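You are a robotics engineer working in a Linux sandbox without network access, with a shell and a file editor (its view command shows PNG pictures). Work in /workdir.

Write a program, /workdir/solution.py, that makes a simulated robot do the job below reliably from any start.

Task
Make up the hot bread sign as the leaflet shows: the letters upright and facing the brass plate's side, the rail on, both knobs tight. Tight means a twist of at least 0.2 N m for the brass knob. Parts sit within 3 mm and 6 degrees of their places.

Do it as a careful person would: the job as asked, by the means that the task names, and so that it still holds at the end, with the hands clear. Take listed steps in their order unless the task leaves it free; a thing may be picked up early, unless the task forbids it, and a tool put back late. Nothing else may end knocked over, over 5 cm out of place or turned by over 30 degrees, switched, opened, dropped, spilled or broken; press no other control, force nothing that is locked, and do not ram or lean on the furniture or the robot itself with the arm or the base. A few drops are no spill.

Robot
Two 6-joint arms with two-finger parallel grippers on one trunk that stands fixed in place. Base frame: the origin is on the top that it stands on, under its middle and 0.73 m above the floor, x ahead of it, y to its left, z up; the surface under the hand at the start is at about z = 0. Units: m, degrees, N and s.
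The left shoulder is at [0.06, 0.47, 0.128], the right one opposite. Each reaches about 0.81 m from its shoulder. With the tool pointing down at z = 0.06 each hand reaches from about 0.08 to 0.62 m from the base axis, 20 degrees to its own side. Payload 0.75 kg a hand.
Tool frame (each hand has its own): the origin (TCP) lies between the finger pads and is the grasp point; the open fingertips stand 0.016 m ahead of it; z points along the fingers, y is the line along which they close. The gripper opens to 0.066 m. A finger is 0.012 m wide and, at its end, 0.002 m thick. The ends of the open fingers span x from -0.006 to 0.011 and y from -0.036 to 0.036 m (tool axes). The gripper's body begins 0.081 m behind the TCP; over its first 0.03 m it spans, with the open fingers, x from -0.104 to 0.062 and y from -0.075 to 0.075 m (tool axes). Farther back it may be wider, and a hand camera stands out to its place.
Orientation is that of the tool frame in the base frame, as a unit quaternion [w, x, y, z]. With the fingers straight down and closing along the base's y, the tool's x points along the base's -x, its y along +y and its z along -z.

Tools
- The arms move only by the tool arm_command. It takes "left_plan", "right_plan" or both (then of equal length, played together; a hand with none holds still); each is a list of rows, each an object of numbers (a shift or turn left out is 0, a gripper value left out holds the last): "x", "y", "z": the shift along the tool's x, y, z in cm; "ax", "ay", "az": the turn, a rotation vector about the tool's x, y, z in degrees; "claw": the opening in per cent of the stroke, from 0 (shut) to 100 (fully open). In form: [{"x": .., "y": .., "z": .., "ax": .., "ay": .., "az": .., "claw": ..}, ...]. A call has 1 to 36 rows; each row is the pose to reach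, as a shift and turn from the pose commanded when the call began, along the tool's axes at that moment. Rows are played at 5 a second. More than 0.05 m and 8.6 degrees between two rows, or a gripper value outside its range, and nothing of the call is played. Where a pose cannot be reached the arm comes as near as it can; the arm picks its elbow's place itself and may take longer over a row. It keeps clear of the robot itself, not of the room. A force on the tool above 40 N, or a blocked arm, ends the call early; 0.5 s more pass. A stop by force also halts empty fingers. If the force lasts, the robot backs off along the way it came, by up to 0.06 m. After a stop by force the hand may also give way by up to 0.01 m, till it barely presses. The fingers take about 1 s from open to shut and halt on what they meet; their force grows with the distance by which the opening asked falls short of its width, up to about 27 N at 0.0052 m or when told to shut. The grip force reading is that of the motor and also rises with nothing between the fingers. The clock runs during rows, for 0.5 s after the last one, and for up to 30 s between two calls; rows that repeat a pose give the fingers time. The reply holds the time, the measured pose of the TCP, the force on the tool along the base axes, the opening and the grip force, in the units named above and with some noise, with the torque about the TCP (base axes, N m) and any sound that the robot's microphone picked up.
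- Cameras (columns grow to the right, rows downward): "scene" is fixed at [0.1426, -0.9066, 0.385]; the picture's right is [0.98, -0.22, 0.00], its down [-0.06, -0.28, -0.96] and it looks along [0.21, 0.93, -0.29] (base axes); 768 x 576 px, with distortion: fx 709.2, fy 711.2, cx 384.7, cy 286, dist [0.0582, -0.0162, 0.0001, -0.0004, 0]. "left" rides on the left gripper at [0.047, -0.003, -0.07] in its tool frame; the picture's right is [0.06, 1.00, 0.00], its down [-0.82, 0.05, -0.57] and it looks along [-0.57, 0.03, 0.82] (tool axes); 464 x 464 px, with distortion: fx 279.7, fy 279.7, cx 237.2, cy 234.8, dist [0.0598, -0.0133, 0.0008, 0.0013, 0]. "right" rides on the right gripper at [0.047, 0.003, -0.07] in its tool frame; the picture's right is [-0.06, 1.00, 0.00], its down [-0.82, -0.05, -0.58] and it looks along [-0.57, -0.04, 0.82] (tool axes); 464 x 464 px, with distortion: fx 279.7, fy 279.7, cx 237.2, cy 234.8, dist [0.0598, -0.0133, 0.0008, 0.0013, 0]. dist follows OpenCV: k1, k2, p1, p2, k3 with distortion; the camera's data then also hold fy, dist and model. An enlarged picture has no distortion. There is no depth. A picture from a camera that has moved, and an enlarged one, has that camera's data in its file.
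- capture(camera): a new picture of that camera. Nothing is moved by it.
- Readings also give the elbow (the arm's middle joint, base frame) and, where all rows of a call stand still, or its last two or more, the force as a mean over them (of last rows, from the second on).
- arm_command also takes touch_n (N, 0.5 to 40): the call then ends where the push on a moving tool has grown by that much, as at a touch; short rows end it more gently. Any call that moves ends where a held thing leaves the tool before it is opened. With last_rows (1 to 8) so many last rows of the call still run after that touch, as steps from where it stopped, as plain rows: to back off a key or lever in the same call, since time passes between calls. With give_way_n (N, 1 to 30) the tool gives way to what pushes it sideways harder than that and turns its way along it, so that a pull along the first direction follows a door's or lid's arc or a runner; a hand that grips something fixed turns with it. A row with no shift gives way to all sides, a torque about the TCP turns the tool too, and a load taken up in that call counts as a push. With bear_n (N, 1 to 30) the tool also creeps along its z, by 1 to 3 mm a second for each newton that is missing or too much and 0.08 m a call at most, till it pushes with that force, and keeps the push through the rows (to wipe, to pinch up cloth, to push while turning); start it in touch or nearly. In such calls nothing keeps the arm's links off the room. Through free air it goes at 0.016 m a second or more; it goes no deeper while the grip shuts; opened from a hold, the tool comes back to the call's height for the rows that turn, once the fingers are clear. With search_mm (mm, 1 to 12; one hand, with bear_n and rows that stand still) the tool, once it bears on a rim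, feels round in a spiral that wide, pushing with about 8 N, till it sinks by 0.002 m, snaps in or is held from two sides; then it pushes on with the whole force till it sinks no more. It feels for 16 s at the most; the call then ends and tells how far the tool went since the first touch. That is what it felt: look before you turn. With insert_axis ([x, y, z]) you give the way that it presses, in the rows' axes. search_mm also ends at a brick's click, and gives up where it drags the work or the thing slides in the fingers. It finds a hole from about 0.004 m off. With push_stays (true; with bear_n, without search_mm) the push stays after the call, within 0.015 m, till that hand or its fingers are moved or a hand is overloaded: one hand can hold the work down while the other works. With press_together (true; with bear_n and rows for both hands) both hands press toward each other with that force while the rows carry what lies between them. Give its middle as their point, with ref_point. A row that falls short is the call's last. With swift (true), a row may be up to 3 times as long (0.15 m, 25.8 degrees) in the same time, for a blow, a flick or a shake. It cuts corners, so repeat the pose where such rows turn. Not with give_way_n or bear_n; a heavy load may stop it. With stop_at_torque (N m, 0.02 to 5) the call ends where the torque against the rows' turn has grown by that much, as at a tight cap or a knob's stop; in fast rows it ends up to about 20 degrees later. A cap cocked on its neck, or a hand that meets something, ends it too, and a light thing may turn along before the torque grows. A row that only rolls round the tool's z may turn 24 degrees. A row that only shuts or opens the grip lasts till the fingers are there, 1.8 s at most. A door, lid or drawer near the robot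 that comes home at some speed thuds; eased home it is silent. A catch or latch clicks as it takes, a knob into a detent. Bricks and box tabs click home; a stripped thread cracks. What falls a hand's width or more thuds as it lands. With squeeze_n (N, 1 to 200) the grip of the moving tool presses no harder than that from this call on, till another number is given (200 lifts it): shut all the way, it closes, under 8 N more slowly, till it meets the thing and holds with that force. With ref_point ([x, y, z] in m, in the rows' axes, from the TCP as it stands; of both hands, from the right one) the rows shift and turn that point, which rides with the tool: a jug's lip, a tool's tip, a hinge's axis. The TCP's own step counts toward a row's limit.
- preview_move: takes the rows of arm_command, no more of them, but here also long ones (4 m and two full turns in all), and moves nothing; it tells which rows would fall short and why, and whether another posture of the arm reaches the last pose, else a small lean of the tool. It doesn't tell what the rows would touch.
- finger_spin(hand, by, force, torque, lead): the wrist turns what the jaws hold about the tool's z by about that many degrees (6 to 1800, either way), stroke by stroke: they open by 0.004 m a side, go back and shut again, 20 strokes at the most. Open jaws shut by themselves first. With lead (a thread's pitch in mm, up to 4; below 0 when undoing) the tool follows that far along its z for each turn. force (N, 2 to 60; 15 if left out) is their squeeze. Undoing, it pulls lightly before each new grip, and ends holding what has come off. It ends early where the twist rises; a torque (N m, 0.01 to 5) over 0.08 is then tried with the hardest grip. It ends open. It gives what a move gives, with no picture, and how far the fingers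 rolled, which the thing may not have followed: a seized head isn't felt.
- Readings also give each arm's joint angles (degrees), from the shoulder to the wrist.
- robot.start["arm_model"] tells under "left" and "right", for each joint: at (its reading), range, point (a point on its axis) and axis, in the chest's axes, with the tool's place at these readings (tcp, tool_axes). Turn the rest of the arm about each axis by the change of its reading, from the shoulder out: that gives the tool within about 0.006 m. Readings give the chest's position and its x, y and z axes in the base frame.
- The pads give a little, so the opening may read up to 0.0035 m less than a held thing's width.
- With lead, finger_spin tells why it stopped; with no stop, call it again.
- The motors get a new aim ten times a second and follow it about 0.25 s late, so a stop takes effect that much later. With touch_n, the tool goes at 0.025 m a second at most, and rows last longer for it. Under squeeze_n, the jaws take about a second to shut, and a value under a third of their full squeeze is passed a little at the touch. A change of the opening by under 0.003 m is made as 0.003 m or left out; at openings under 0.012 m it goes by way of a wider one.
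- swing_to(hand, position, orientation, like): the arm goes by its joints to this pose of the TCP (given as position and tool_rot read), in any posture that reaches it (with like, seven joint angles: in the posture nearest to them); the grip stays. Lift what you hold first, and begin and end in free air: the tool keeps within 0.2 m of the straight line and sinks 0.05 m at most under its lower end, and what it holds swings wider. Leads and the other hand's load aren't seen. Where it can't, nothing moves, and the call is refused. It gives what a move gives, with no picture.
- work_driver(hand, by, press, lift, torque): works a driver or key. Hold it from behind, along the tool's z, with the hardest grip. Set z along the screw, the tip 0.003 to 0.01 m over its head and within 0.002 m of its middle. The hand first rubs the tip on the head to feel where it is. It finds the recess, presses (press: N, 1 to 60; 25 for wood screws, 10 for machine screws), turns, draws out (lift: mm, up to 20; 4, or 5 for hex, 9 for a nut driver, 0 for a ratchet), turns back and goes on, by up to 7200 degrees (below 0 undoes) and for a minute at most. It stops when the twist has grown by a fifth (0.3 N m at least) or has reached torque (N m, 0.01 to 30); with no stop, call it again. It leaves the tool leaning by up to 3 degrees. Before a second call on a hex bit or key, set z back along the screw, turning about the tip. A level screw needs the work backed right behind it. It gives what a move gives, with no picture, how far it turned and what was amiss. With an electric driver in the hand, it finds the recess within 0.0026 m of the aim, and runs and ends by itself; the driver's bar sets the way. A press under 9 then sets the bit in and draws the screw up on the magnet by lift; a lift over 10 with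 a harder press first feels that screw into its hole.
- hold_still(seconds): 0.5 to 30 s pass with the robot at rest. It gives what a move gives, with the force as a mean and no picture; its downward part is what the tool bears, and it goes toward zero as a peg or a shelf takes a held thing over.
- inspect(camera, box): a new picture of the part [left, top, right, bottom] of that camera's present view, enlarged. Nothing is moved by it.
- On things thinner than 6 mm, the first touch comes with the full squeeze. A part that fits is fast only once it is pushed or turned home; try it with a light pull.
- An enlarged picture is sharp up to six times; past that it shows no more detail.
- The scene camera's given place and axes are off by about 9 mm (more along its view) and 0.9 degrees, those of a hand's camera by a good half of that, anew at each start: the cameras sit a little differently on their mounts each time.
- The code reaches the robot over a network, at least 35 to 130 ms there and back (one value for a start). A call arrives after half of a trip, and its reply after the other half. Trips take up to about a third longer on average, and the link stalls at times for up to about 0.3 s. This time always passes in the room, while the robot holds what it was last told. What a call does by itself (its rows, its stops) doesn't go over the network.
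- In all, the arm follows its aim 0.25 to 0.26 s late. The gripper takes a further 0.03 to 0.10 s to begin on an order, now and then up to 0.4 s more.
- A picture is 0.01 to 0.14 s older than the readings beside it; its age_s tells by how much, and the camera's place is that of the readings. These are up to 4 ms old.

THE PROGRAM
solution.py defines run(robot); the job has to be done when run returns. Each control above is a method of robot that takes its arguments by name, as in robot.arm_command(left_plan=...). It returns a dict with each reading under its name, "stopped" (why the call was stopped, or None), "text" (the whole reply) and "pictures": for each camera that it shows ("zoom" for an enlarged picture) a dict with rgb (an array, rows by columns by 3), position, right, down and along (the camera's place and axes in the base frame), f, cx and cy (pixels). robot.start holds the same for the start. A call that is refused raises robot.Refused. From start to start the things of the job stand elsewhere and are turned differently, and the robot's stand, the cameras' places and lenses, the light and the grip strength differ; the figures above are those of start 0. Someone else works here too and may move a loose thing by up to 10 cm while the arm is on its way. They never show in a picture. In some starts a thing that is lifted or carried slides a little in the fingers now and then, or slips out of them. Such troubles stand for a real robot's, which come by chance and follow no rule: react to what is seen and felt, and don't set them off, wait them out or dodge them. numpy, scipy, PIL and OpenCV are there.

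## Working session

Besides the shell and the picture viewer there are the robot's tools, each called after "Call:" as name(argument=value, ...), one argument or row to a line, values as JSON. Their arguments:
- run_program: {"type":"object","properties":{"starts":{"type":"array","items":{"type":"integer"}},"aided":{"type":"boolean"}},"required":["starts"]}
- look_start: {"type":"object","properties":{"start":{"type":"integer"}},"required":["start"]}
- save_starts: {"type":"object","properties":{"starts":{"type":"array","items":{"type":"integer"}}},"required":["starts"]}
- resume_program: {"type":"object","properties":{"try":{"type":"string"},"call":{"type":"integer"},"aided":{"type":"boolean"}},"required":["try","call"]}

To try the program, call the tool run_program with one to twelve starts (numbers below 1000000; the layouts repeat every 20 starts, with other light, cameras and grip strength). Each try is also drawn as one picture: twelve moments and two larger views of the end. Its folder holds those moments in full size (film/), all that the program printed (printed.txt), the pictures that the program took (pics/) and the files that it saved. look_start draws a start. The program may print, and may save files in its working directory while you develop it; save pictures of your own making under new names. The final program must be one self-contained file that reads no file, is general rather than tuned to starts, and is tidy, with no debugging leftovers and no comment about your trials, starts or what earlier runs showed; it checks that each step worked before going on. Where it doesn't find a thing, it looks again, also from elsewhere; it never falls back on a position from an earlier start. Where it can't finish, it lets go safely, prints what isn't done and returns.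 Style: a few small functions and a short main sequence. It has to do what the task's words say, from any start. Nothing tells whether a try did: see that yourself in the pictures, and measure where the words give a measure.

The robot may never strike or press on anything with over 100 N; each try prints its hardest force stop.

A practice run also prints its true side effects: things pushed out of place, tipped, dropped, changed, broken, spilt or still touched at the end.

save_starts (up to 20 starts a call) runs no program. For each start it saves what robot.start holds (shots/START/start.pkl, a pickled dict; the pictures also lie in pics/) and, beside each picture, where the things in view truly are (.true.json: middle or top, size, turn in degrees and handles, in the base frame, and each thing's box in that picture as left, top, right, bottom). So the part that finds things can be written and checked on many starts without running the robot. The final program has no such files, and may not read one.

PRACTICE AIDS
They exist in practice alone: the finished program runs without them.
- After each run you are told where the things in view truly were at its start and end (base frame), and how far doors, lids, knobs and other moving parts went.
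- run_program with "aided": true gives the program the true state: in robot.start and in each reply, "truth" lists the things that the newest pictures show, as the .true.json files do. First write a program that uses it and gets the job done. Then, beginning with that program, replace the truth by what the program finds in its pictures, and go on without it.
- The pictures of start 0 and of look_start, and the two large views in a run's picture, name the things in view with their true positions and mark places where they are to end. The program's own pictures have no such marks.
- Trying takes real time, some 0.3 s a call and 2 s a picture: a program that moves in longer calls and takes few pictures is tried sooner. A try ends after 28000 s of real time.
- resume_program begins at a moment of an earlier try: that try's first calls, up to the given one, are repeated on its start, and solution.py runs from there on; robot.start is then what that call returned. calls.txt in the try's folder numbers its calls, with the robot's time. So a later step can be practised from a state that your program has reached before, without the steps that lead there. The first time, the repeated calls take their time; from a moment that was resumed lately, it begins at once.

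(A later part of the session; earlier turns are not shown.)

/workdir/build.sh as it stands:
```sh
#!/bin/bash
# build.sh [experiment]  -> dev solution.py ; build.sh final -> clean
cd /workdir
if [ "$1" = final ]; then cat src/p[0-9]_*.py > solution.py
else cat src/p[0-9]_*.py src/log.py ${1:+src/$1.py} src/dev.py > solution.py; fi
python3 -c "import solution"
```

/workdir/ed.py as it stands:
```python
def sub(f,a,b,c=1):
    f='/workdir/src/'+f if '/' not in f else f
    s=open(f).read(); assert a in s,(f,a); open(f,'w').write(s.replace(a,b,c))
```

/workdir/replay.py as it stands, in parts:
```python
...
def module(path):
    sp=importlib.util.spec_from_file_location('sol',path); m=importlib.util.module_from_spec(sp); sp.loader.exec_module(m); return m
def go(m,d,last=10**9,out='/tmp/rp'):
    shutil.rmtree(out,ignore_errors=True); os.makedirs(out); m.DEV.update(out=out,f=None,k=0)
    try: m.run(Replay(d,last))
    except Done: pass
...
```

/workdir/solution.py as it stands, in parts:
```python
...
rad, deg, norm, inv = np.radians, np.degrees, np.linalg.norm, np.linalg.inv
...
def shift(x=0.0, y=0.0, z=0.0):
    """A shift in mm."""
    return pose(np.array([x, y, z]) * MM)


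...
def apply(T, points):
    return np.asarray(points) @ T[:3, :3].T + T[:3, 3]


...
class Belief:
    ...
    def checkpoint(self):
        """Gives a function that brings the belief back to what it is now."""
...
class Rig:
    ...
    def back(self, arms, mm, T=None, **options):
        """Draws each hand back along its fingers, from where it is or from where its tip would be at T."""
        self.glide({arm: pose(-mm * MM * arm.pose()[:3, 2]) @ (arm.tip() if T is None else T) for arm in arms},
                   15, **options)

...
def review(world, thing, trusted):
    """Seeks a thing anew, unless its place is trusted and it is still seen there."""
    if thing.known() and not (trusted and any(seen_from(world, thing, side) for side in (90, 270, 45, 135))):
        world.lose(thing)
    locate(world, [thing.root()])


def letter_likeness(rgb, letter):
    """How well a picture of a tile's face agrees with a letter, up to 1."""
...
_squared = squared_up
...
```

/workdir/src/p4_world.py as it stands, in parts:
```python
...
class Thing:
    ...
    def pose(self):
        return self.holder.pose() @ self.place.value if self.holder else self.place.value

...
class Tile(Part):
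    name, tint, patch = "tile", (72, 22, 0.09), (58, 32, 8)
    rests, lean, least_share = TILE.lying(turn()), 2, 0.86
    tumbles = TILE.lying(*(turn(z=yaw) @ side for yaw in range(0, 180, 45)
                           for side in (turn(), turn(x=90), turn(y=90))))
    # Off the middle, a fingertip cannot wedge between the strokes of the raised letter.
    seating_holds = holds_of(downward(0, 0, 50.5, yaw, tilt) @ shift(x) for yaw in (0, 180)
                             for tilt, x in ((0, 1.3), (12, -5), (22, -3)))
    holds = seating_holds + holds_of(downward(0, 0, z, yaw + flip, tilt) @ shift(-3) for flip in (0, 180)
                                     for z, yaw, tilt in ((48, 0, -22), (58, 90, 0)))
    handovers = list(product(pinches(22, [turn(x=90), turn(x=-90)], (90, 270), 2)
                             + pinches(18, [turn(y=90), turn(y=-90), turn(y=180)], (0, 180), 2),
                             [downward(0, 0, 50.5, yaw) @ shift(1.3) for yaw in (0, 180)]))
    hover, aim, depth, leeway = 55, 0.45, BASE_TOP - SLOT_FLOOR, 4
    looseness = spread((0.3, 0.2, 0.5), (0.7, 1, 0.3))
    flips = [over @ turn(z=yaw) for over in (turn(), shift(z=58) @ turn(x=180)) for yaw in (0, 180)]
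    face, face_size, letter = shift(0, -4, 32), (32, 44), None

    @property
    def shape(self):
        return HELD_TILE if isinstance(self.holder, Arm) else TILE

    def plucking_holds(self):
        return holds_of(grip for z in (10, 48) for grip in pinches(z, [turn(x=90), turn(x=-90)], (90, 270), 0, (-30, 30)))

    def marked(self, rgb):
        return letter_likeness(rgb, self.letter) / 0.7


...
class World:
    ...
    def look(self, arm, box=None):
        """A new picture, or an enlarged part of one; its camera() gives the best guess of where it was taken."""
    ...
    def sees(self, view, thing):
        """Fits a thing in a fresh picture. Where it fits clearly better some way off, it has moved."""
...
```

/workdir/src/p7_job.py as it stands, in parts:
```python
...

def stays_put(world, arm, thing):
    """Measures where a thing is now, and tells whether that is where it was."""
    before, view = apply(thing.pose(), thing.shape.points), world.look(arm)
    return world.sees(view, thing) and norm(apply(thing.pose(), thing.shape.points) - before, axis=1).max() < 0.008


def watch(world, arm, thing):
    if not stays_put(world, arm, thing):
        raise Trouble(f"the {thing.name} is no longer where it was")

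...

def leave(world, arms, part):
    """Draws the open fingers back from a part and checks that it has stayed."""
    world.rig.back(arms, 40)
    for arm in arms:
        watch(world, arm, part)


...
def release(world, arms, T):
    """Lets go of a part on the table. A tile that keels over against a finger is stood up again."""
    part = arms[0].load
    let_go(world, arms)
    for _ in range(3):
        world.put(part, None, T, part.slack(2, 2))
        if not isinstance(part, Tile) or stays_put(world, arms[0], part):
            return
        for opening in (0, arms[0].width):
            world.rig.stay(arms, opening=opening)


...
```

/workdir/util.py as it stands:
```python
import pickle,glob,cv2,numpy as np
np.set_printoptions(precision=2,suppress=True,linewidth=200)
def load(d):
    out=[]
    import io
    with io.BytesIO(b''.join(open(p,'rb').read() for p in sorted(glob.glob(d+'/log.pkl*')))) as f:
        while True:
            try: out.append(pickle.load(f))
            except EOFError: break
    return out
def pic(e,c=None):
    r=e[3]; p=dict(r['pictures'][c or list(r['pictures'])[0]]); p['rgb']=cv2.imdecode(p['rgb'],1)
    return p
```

View /workdir/pics/m.png

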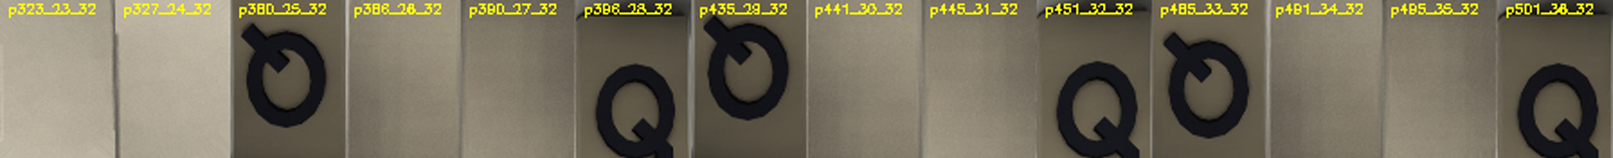

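```bash
cd /workdir && export OMP_NUM_THREADS=1 OPENBLAS_NUM_THREADS=1; for s in 102 114 123 160 167 177; do echo "== $s"; awk '/ROUTE tile U/{p=1} p{print}' runs/035_start$s/dev.txt | grep "SIDE\|TROUBLE\|MEET\|PLUCK\|ROUTE\|REPLY\|recognise tile 3" | cut -c1-150; done; grep -h SIDE runs/035*/dev.txt | awk '{print $3,$5,$6}' | sort | tr '\n' ';'; grep -B3 -A3 "fell short" runs/035_start167/dev.txt | cut -c1-250
```

```text
== 102
340 ROUTE tile U from [375.2 -315.1 6. ] [0. 0. -53.5] stops 0 to [252.7 31.9 15.9] [-0. -0. 73.1] {'right': '[4.9 0. 51.5] [180. 12. 180.]'} 0.0
363 SIDE tile 90 None ['d[-0.6 0.1 -0.3] [0. 0. 0.]']
369 SIDE tile 270 True ['0.94/64']
== 114
238 ROUTE tile U from [233.9 -367.9 6. ] [0. 0. -85.9] stops 0 to [302.4 -35.2 16. ] [-0. -0. -90.3] {'right': '[1.3 -0. 50.5] [180. 0. -0.]'} 0.0
262 SIDE tile 90 True ['1.00/64']
== 123
218 ROUTE tile U from [176.1 -162.6 6. ] [-0. -0. -99.3] stops 0 to [219. 90.5 16. ] [0. 0. -92.3] {'right': '[-2.8 0. 51.6] [180. 22. -0.]'} 0.0
251 SIDE tile 90 False ['0.37/64']
254 SIDE tile 270 False ['0.32/64']
257 SIDE tile 45 False ['0.39/49']
260 SIDE tile 135 False ['0.43/64']
282 recognise tile 3 True 1.00/98 0.99/98 1.00/99 [218.1 13.3 44.5] [-114.9 89.5 -27.2]
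300 MEET tile [220.6 71.3 44.4] [93.1 89.7 0.9] {'left': ('[-14. 0. 21.7] [-0. 90. 0.]', array([-60., 5., -1., -28., 49., 41.])), 'right': ('[1.3 -0. 
345 ROUTE tile U from [134.3 1. 0.2] [0.5 -0.4 -87.8] stops 0 to [219.5 89.8 15.9] [0. 0. -92.3] {'left': '[-1.3 0. 50.5] [180. 0. 180.]'} 0.0
377 SIDE tile 90 True ['1.00/64']
== 160
239 ROUTE tile U from [228. -302.6 6. ] [-0. -0. -84.5] stops 0 to [288. -10.5 15.9] [0. 0. -83.7] {'right': '[1.3 -0. 50.5] [180. 0. -0.]'} 0.0
264 SIDE tile 90 True ['1.00/65']
== 167
336 ROUTE tile U from [199.4 -219.2 6. ] [0. 0. -67.2] stops 0 to [192.2 81.8 15.9] [0. 0. -85.4] {'right': '[-2.8 0. 51.6] [180. 22. -0.]'} 0.0
366 SIDE tile 90 False ['0.38/64']
369 SIDE tile 270 False ['0.25/64']
372 SIDE tile 45 False ['0.36/49']
375 SIDE tile 135 False ['0.12/64']
397 recognise tile 3 True 0.95/99 1.00/98 1.00/99 [197.7 64.6 44.2] [94.1 89.4 9.8]
417 MEET tile [197.8 64.7 44. ] [87.5 89.6 3.2] {'left': ('[-14. 0. 21.7] [-0. 90. 0.]', array([-60., 5., -1., -28., 49., 41.])), 'right': ('[1.3 -0. 
459 ROUTE tile U from [120.1 -29.8 0.1] [0. -0.2 -89.5] stops 0 to [191.9 81.4 15.9] [0. -0. -85.3] {'left': '[-1.3 0. 50.5] [180. 0. 180.]'} 0.0
491 SIDE tile 90 True ['1.00/66']
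== 177
236 ROUTE tile U from [146.7 -253. 6. ] [-0. 0. -78.1] stops 0 to [206.2 23.5 16. ] [0. 0. -82.9] {'right': '[-4.9 0. 51.5] [180. 12. -0.]'} 0.0
262 SIDE tile 90 True ['1.00/65']
base True ['0.72/558'];base True ['0.97/413'];base True ['0.97/413'];base True ['0.98/412'];base True ['0.99/361'];base True ['0.99/415'];base True ['0.99/415'];base True ['0.99/421'];base True ['0.99/423'];base True ['0.99/431'];base True ['1.00/411'];tile False ['0.12/64'];tile False ['0.25/64'];tile False ['0.32/64'];tile False ['0.36/49'];tile False ['0.37/64'];tile False ['0.38/64'];tile False ['0.39/49'];tile False ['0.43/64'];tile None ['d[-0.6;tile True ['0.86/67'];tile True ['0.94/64'];tile True ['0.97/65'];tile True ['1.00/64'];tile True ['1.00/64'];tile True ['1.00/64'];tile True ['1.00/64'];tile True ['1.00/64'];tile True ['1.00/64'];tile True ['1.00/65'];tile True ['1.00/65'];tile True ['1.00/65'];tile True ['1.00/65'];tile True ['1.00/66'];139 l MISSES tile 0.31/83 0.33/83 -> [106.1 -0.1 -0. ] [6.3 0.2 -150.7]
139 TROUBLE the tile is no longer where it was
139 ROUTE tile Q from [106.1 -0.1 -0. ] [6.3 0.2 -150.7] stops 0 to [189.6 118.1 16.1] [0. -0. -85.5] {'left': '[4.9 0. 51.5] [180. 12. 180.]'} 0.0
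141 TROUBLE the arm fell short: None
148 l sees base 0.99/361 d[-0.2 -1. 0.1] [-0.1 0. -0. ] -> [191.5 93.2 0.1] [0. -0. -85.5]
148 SIDE base 90 True ['0.99/361']
151 recognise tile 1 True 1.00/94 [100. 32. 0.] [0. 0. 112.5]
```

```bash
cd /workdir && export OMP_NUM_THREADS=1 OPENBLAS_NUM_THREADS=1; python3 - <<'E'
from util import *
for n,c,kw,r in load('runs/035_start167'):
    if 138<=n<=143: print(n,c,r.get('left_joint angles'),r.get('left_position'),r.get('left_force'),len(kw.get('left_plan',[])),kw.get('left_plan',[0])[-1], r.get('text','')[:0])
for n,c,kw,r in load('runs/035_start152'):
    if n<=12: print(n,c,kw.get('hand'),r.get('left_joint angles'),r.get('right_joint angles'),r.get('left_position'),r.get('right_position'))
E
head -5 runs/035_start152/dev.txt | cut -c1-250
```

```text
138 arm_command [82.2, 30.8, 0.0, 71.0, 0.6, 83.9, -70.7] [0.1228, -0.0047, 0.0956] [-1.9, 11.9, -5.3] 3 {'x': 0.30061873915839393, 'y': 0.6736253928894147, 'z': -5.9207209405618455, 'ax': 0.8374689258392946, 'ay': -0.8208822371937878, 'az': -0.6215135363617835} 
139 capture None None None 0 0 
140 arm_command [81.5, 36.0, 0.0, 43.9, 1.7, 108.5, -70.4] [0.1269, -0.016, 0.19] [-3.8, 26.8, -10.0] 4 {'x': -0.014415962587524533, 'y': 0.3520035748697692, 'z': -8.58140786642247, 'ax': 4.058336451454993, 'ay': 0.3504656908426934, 'az': -0.45657812970714595} 
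141 swing_to [81.5, 36.2, 0.0, 43.5, 1.8, 108.8, -70.4] [0.1264, -0.0161, 0.1912] [-1.3, 7.6, -4.5] 0 0 
142 arm_command [81.5, 36.2, 0.0, 43.6, 1.7, 108.8, -70.4] [0.1268, -0.0161, 0.1911] [-2.1, 13.7, -8.8] 4 {'x': -0.04598190296576238, 'y': -0.03352427542278533, 'z': -0.1183959420612779, 'ax': 0.11048092524365931, 'ay': 0.02537132450956657, 'az': -0.0005378574684560559, 'claw': 54.848484848484844} 
143 arm_command [81.5, 36.2, 0.0, 43.6, 1.7, 108.8, -70.4] [0.1268, -0.0161, 0.1911] [-1.8, 13.7, -9.3] 0 0 
0 start None [56.4, 50.5, 0.0, 10.7, 0.1, 119.6, 56.3] [27.0, -11.8, 0.0, 93.4, -0.1, 99.0, 26.8] [0.3532, 0.0291, 0.2175] [0.3202, -0.3378, 0.278]
1 swing_to left [56.4, 54.1, 0.0, 1.9, 0.0, 126.6, 56.3] [27.0, -11.8, 0.0, 93.4, -0.1, 99.0, 26.8] [0.3467, 0.0394, 0.2244] [0.32, -0.338, 0.2779]
2 swing_to right [56.4, 54.1, 0.0, 1.9, 0.0, 126.6, 56.3] [27.0, -11.8, 0.0, 93.4, -0.1, 99.0, 26.8] [0.3467, 0.0394, 0.2244] [0.32, -0.338, 0.278]
3 arm_command None [56.4, 54.1, 0.0, 1.9, 0.0, 126.6, 56.3] [-5.4, -27.9, 0.0, 102.5, 0.1, 105.3, -5.5] [0.3467, 0.0394, 0.2244] [0.2612, -0.4885, 0.3009]
4 swing_to right [56.4, 54.1, 0.0, 1.9, 0.0, 126.6, 56.3] [-5.6, -27.9, 0.0, 102.5, 0.1, 105.3, -5.7] [0.3467, 0.0394, 0.2244] [0.2608, -0.4891, 0.3008]
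5 arm_command None [56.4, 54.0, 0.0, 1.9, 0.0, 126.6, 56.3] [-5.6, -27.9, 0.0, 102.5, 0.1, 105.3, -5.7] [0.3466, 0.0393, 0.2245] [0.2608, -0.4891, 0.3008]
6 swing_to left [56.4, 54.0, 0.0, 1.9, 0.0, 126.6, 56.3] [-5.6, -27.9, 0.0, 102.5, 0.1, 105.3, -5.7] [0.3465, 0.0393, 0.2245] [0.2608, -0.4891, 0.3008]
7 arm_command None [56.4, 54.1, 0.0, 2.1, 0.0, 126.5, 56.3] [-5.6, -27.9, 0.0, 102.5, 0.1, 105.3, -5.7] [0.3467, 0.0388, 0.2234] [0.2608, -0.4891, 0.3008]
8 arm_command None [56.4, 54.1, 0.0, 2.2, 0.0, 126.4, 56.3] [-5.6, -27.9, 0.0, 102.5, 0.1, 105.3, -5.7] [0.3468, 0.0387, 0.2231] [0.2608, -0.4891, 0.3008]
9 arm_command None [56.4, 46.1, 0.0, 10.0, 0.0, 126.5, 56.4] [-5.9, -24.7, 0.0, 90.1, 0.2, 114.5, -5.9] [0.3352, 0.0554, 0.2604] [0.2609, -0.4902, 0.3505]
10 swing_to left [56.4, 46.1, 0.0, 10.1, 0.0, 126.5, 56.4] [-5.9, -24.7, 0.0, 89.9, 0.2, 114.6, -5.9] [0.3352, 0.0555, 0.2602] [0.2611, -0.4901, 0.3512]
11 swing_to right [56.4, 46.1, 0.0, 10.1, 0.0, 126.5, 56.4] [-5.9, -24.7, 0.0, 89.9, 0.1, 114.6, -5.9] [0.3352, 0.0555, 0.2602] [0.2611, -0.4905, 0.3511]
12 arm_command None [56.4, 46.1, 0.0, 10.1, 0.0, 126.5, 56.4] [-5.9, -27.9, 0.0, 102.4, 0.1, 105.5, -5.9] [0.3352, 0.0555, 0.2602] [0.2603, -0.4904, 0.3016]
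6 TROUBLE the arm fell short: None
11 TROUBLE the arm fell short: None
17 recognise base 1 True 0.96/428 [312. -16. 0.] [0. 0. 93.]
22 recognise base 2 True 0.96/428 0.99/534 [282.3 -10.7 0. ] [0. -0. -90.2]
25 r sees base 0.95/385 d[-0.3 -3.1 1.5] [0.4 -0.4 0.5] -> [281.6 -5.9 -0. ] [-0. 0. -89.4]
```

```bash
cd /workdir && export OMP_NUM_THREADS=1 OPENBLAS_NUM_THREADS=1; python3 - <<'E'
from util import *
for n,c,kw,r in load('runs/035_start152'):
    if n in(1,6,10): print(kw, r['text'][:60], [l for l in r['text'].split('\n') if not l.startswith(('left_','right_','chest'))])
    if n==5: print(kw['left_plan'],[l for l in r['text'].split('\n') if not l.startswith(('left_','right_','chest'))])
    if 13<=n<=17: print(n,c,kw.get('hand'),r.get('left_joint angles'),r.get('left_position'))
E
```

```text
{'hand': 'left', 'position': [0.3247474777874292, 0.07193125836704553, 0.2131028616749696], 'orientation': [0.00984714281066143, 0.0016786603151104334, 0.9998295746956288, -0.015525380574112476], 'like': [56.35205916233692, 25.70589015754875, 0, 60.82068763407578, 0.06353880609844192, 94.20441192095707, 56.241721754667815]} t: 1.8
left_position: [0.3467, 0.0394, 0.2244]
left_tool_rot ['t: 1.8']
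[{'x': -1.212749109765976, 'y': -1.7687382325958345, 'z': -2.68805623308396, 'ax': -1.348371317026259, 'ay': 0.8421168882089667, 'az': -0.19143501426925477}, {'x': -0.4154170080572006, 'y': -0.5783799720902865, 'z': -1.7708679969736103, 'ax': -1.4262477254340595, 'ay': 0.8940845881619628, 'az': -0.1910708065924203}] ['t: 7.0', "left joints allow a turn about the tool's z of: [230.0, -110.0]"]
{'hand': 'left', 'position': [0.3432502852396019, 0.04433265474568988, 0.24996273309146394], 'orientation': [0.0039730229244527, -7.457095345026865e-05, 0.9999817396182503, -0.0045530163707814325], 'like': [56.39449194809258, 42.98845955529263, 0, 24.158730636140447, -0.10144655595726686, 115.26798756723706, 56.35312304740867]} t: 8.2
left_position: [0.3465, 0.0393, 0.2245]
left_tool_rot ['t: 8.2']
{'hand': 'left', 'position': [0.33000156700066824, 0.06320545122085859, 0.28260922416414525], 'orientation': [0.002470223488834178, -0.00015090187369798332, 0.9999927233733071, -0.002903174981989406], 'like': [56.447903592524725, 39.138507214149534, 0, 24.158730636140447, -0.06573179435231193, 119.27679967740843, 56.41704694918063]} t: 13.1
left_position: [0.3352, 0.0555, 0.2602]
left_tool_ro ['t: 13.1']
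13 swing_to right [56.4, 46.1, 0.0, 10.1, 0.0, 126.5, 56.4] [0.3352, 0.0555, 0.2602]
14 arm_command None [56.5, 25.4, 0.0, 51.2, 0.0, 105.6, 56.5] [0.3178, 0.0809, 0.243]
15 arm_command None [83.4, 2.8, 0.0, 65.4, -9.2, 106.8, 60.4] [0.1332, 0.1071, 0.3393]
16 swing_to left [83.4, 2.8, 0.0, 65.5, -9.3, 106.9, 60.4] [0.133, 0.1076, 0.3394]
17 capture None None None
```

```bash
cd /workdir && export OMP_NUM_THREADS=1 OPENBLAS_NUM_THREADS=1; python3 - <<'E'
from ed import sub
sub('p7_job.py','''def stays_put(world, arm, thing):
    """Measures where a thing is now, and tells whether that is where it was."""
    before, view = apply(thing.pose(), thing.shape.points), world.look(arm)
    return world.sees(view, thing) and norm(apply(thing.pose(), thing.shape.points) - before, axis=1).max() < 0.008
''','''def stays_put(world, arm, thing):
    """Measures where a thing is now, unless it has gone from where it was."""
    before, view = apply(thing.pose(), thing.shape.points), world.look(arm)
    undo = world.belief.checkpoint()
    if world.sees(view, thing) and norm(apply(thing.pose(), thing.shape.points) - before, axis=1).max() < 0.008:
        return True
    undo()
    return False
''')
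sub('p7_job.py','''        if not isinstance(part, Tile) or stays_put(world, arms[0], part):''','''        if not isinstance(part, Tile) or stays_put(world, arms[0], part) and abs(part.pose()[2, 1] - T[2, 1]) < 0.06:''')
sub('p7_job.py','''    leave(world, arms, part)
    if isinstance(part, Tile):  # Its own hand sees it edge on, where it looks the same upright and on its side.
        review(world, part, trusted=True)
''','''    if isinstance(part, Tile):  # Seen edge on, it would look much the same upright and on its side.
        world.rig.back(arms, 40)
        review(world, part, trusted=True)
    else:
        leave(world, arms, part)
''')
sub('p4_world.py','shift(0, -4, 32), (32, 44), None','shift(0, -4, 32), (38, 56), None')
E
./build.sh; cat > t_let.py <<'E'
from replay import *
m=module('solution.py')
_r=m.read_letter
def rl(view,tile):
    o=[]
    for size in((32,44),(38,56)):
        rgb=m._squared(view,tile.pose()@tile.face,size); L=sorted(((m.letter_likeness(rgb,l),l) for l in m.STROKES),reverse=True); o.append(f"{L[0][1]}{L[0][0]*100:.0f}-{L[1][0]*100:.0f}")
    print('/'.join(o),end=' '); return _r(view,tile)
m.read_letter=rl
def stop(*a): raise Done
m.install=stop
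d=sys.argv[1]; go(m,'runs/033_start'+d,200,'/tmp/rp'+d); print()
E
echo 123 164 168 170 171 177 | xargs -n1 -P2 timeout 550 python3 t_let.py
```

```text
E94-80/E94-80 Q90-81/Q90-81 A96-81/A96-81 T97-40/T97-43 N95-62/N96-62 F97-84/F97-84 U95-68/U95-68 P93-83/P93-84 R93-83/R93-83 O91-82/O91-82 E96-82/E96-82 Ã93-83/Ã93-83 
E94-80/E94-80 Q91-82/Q91-82 A95-79/A95-80 T96-40/T96-44 N96-63/N96-63 F96-84/F96-84 U96-68/U96-69 P94-84/P94-84 R94-84/R94-84 O92-82/O92-82 E97-82/E97-82 Ã92-84/Ã92-84 
U96-68/U96-68 P93-84/P94-84 R93-83/R93-83 O91-82/O91-82 E96-82/E96-82 Ã93-84/Ã93-84 E94-80/E94-80 Q91-83/Q91-83 A95-80/A96-81 T97-40/T97-44 N97-62/N97-62 F96-83/F97-83 
U92-64/U92-65 P88-79/P88-80 R88-78/R88-78 O89-80/O89-80 E93-78/E93-78 Ã92-81/Ã92-81 E91-77/E91-77 Q88-80/Q89-80 A94-78/A94-79 T95-39/T95-43 N96-62/N96-62 F95-83/F95-83 
U96-68/U96-69 P94-83/P94-84 R93-83/R94-84 O91-82/O91-82 E97-82/E97-82 Ã92-83/Ã93-84 E91-77/E91-77 Q89-80/Q89-80 A95-79/A95-80 T96-39/T96-42 N96-63/N96-63 F96-84/F96-84 
U96-68/U96-68 P94-84/P94-84 R94-83/R94-83 O91-82/O91-82 E96-82/E96-82 Ã93-83/Ã93-84 E92-78/E92-78 Q89-80/Q89-80 A95-79/A95-80 T95-39/T95-44 N95-63/N95-63 F95-83/F95-83 
```

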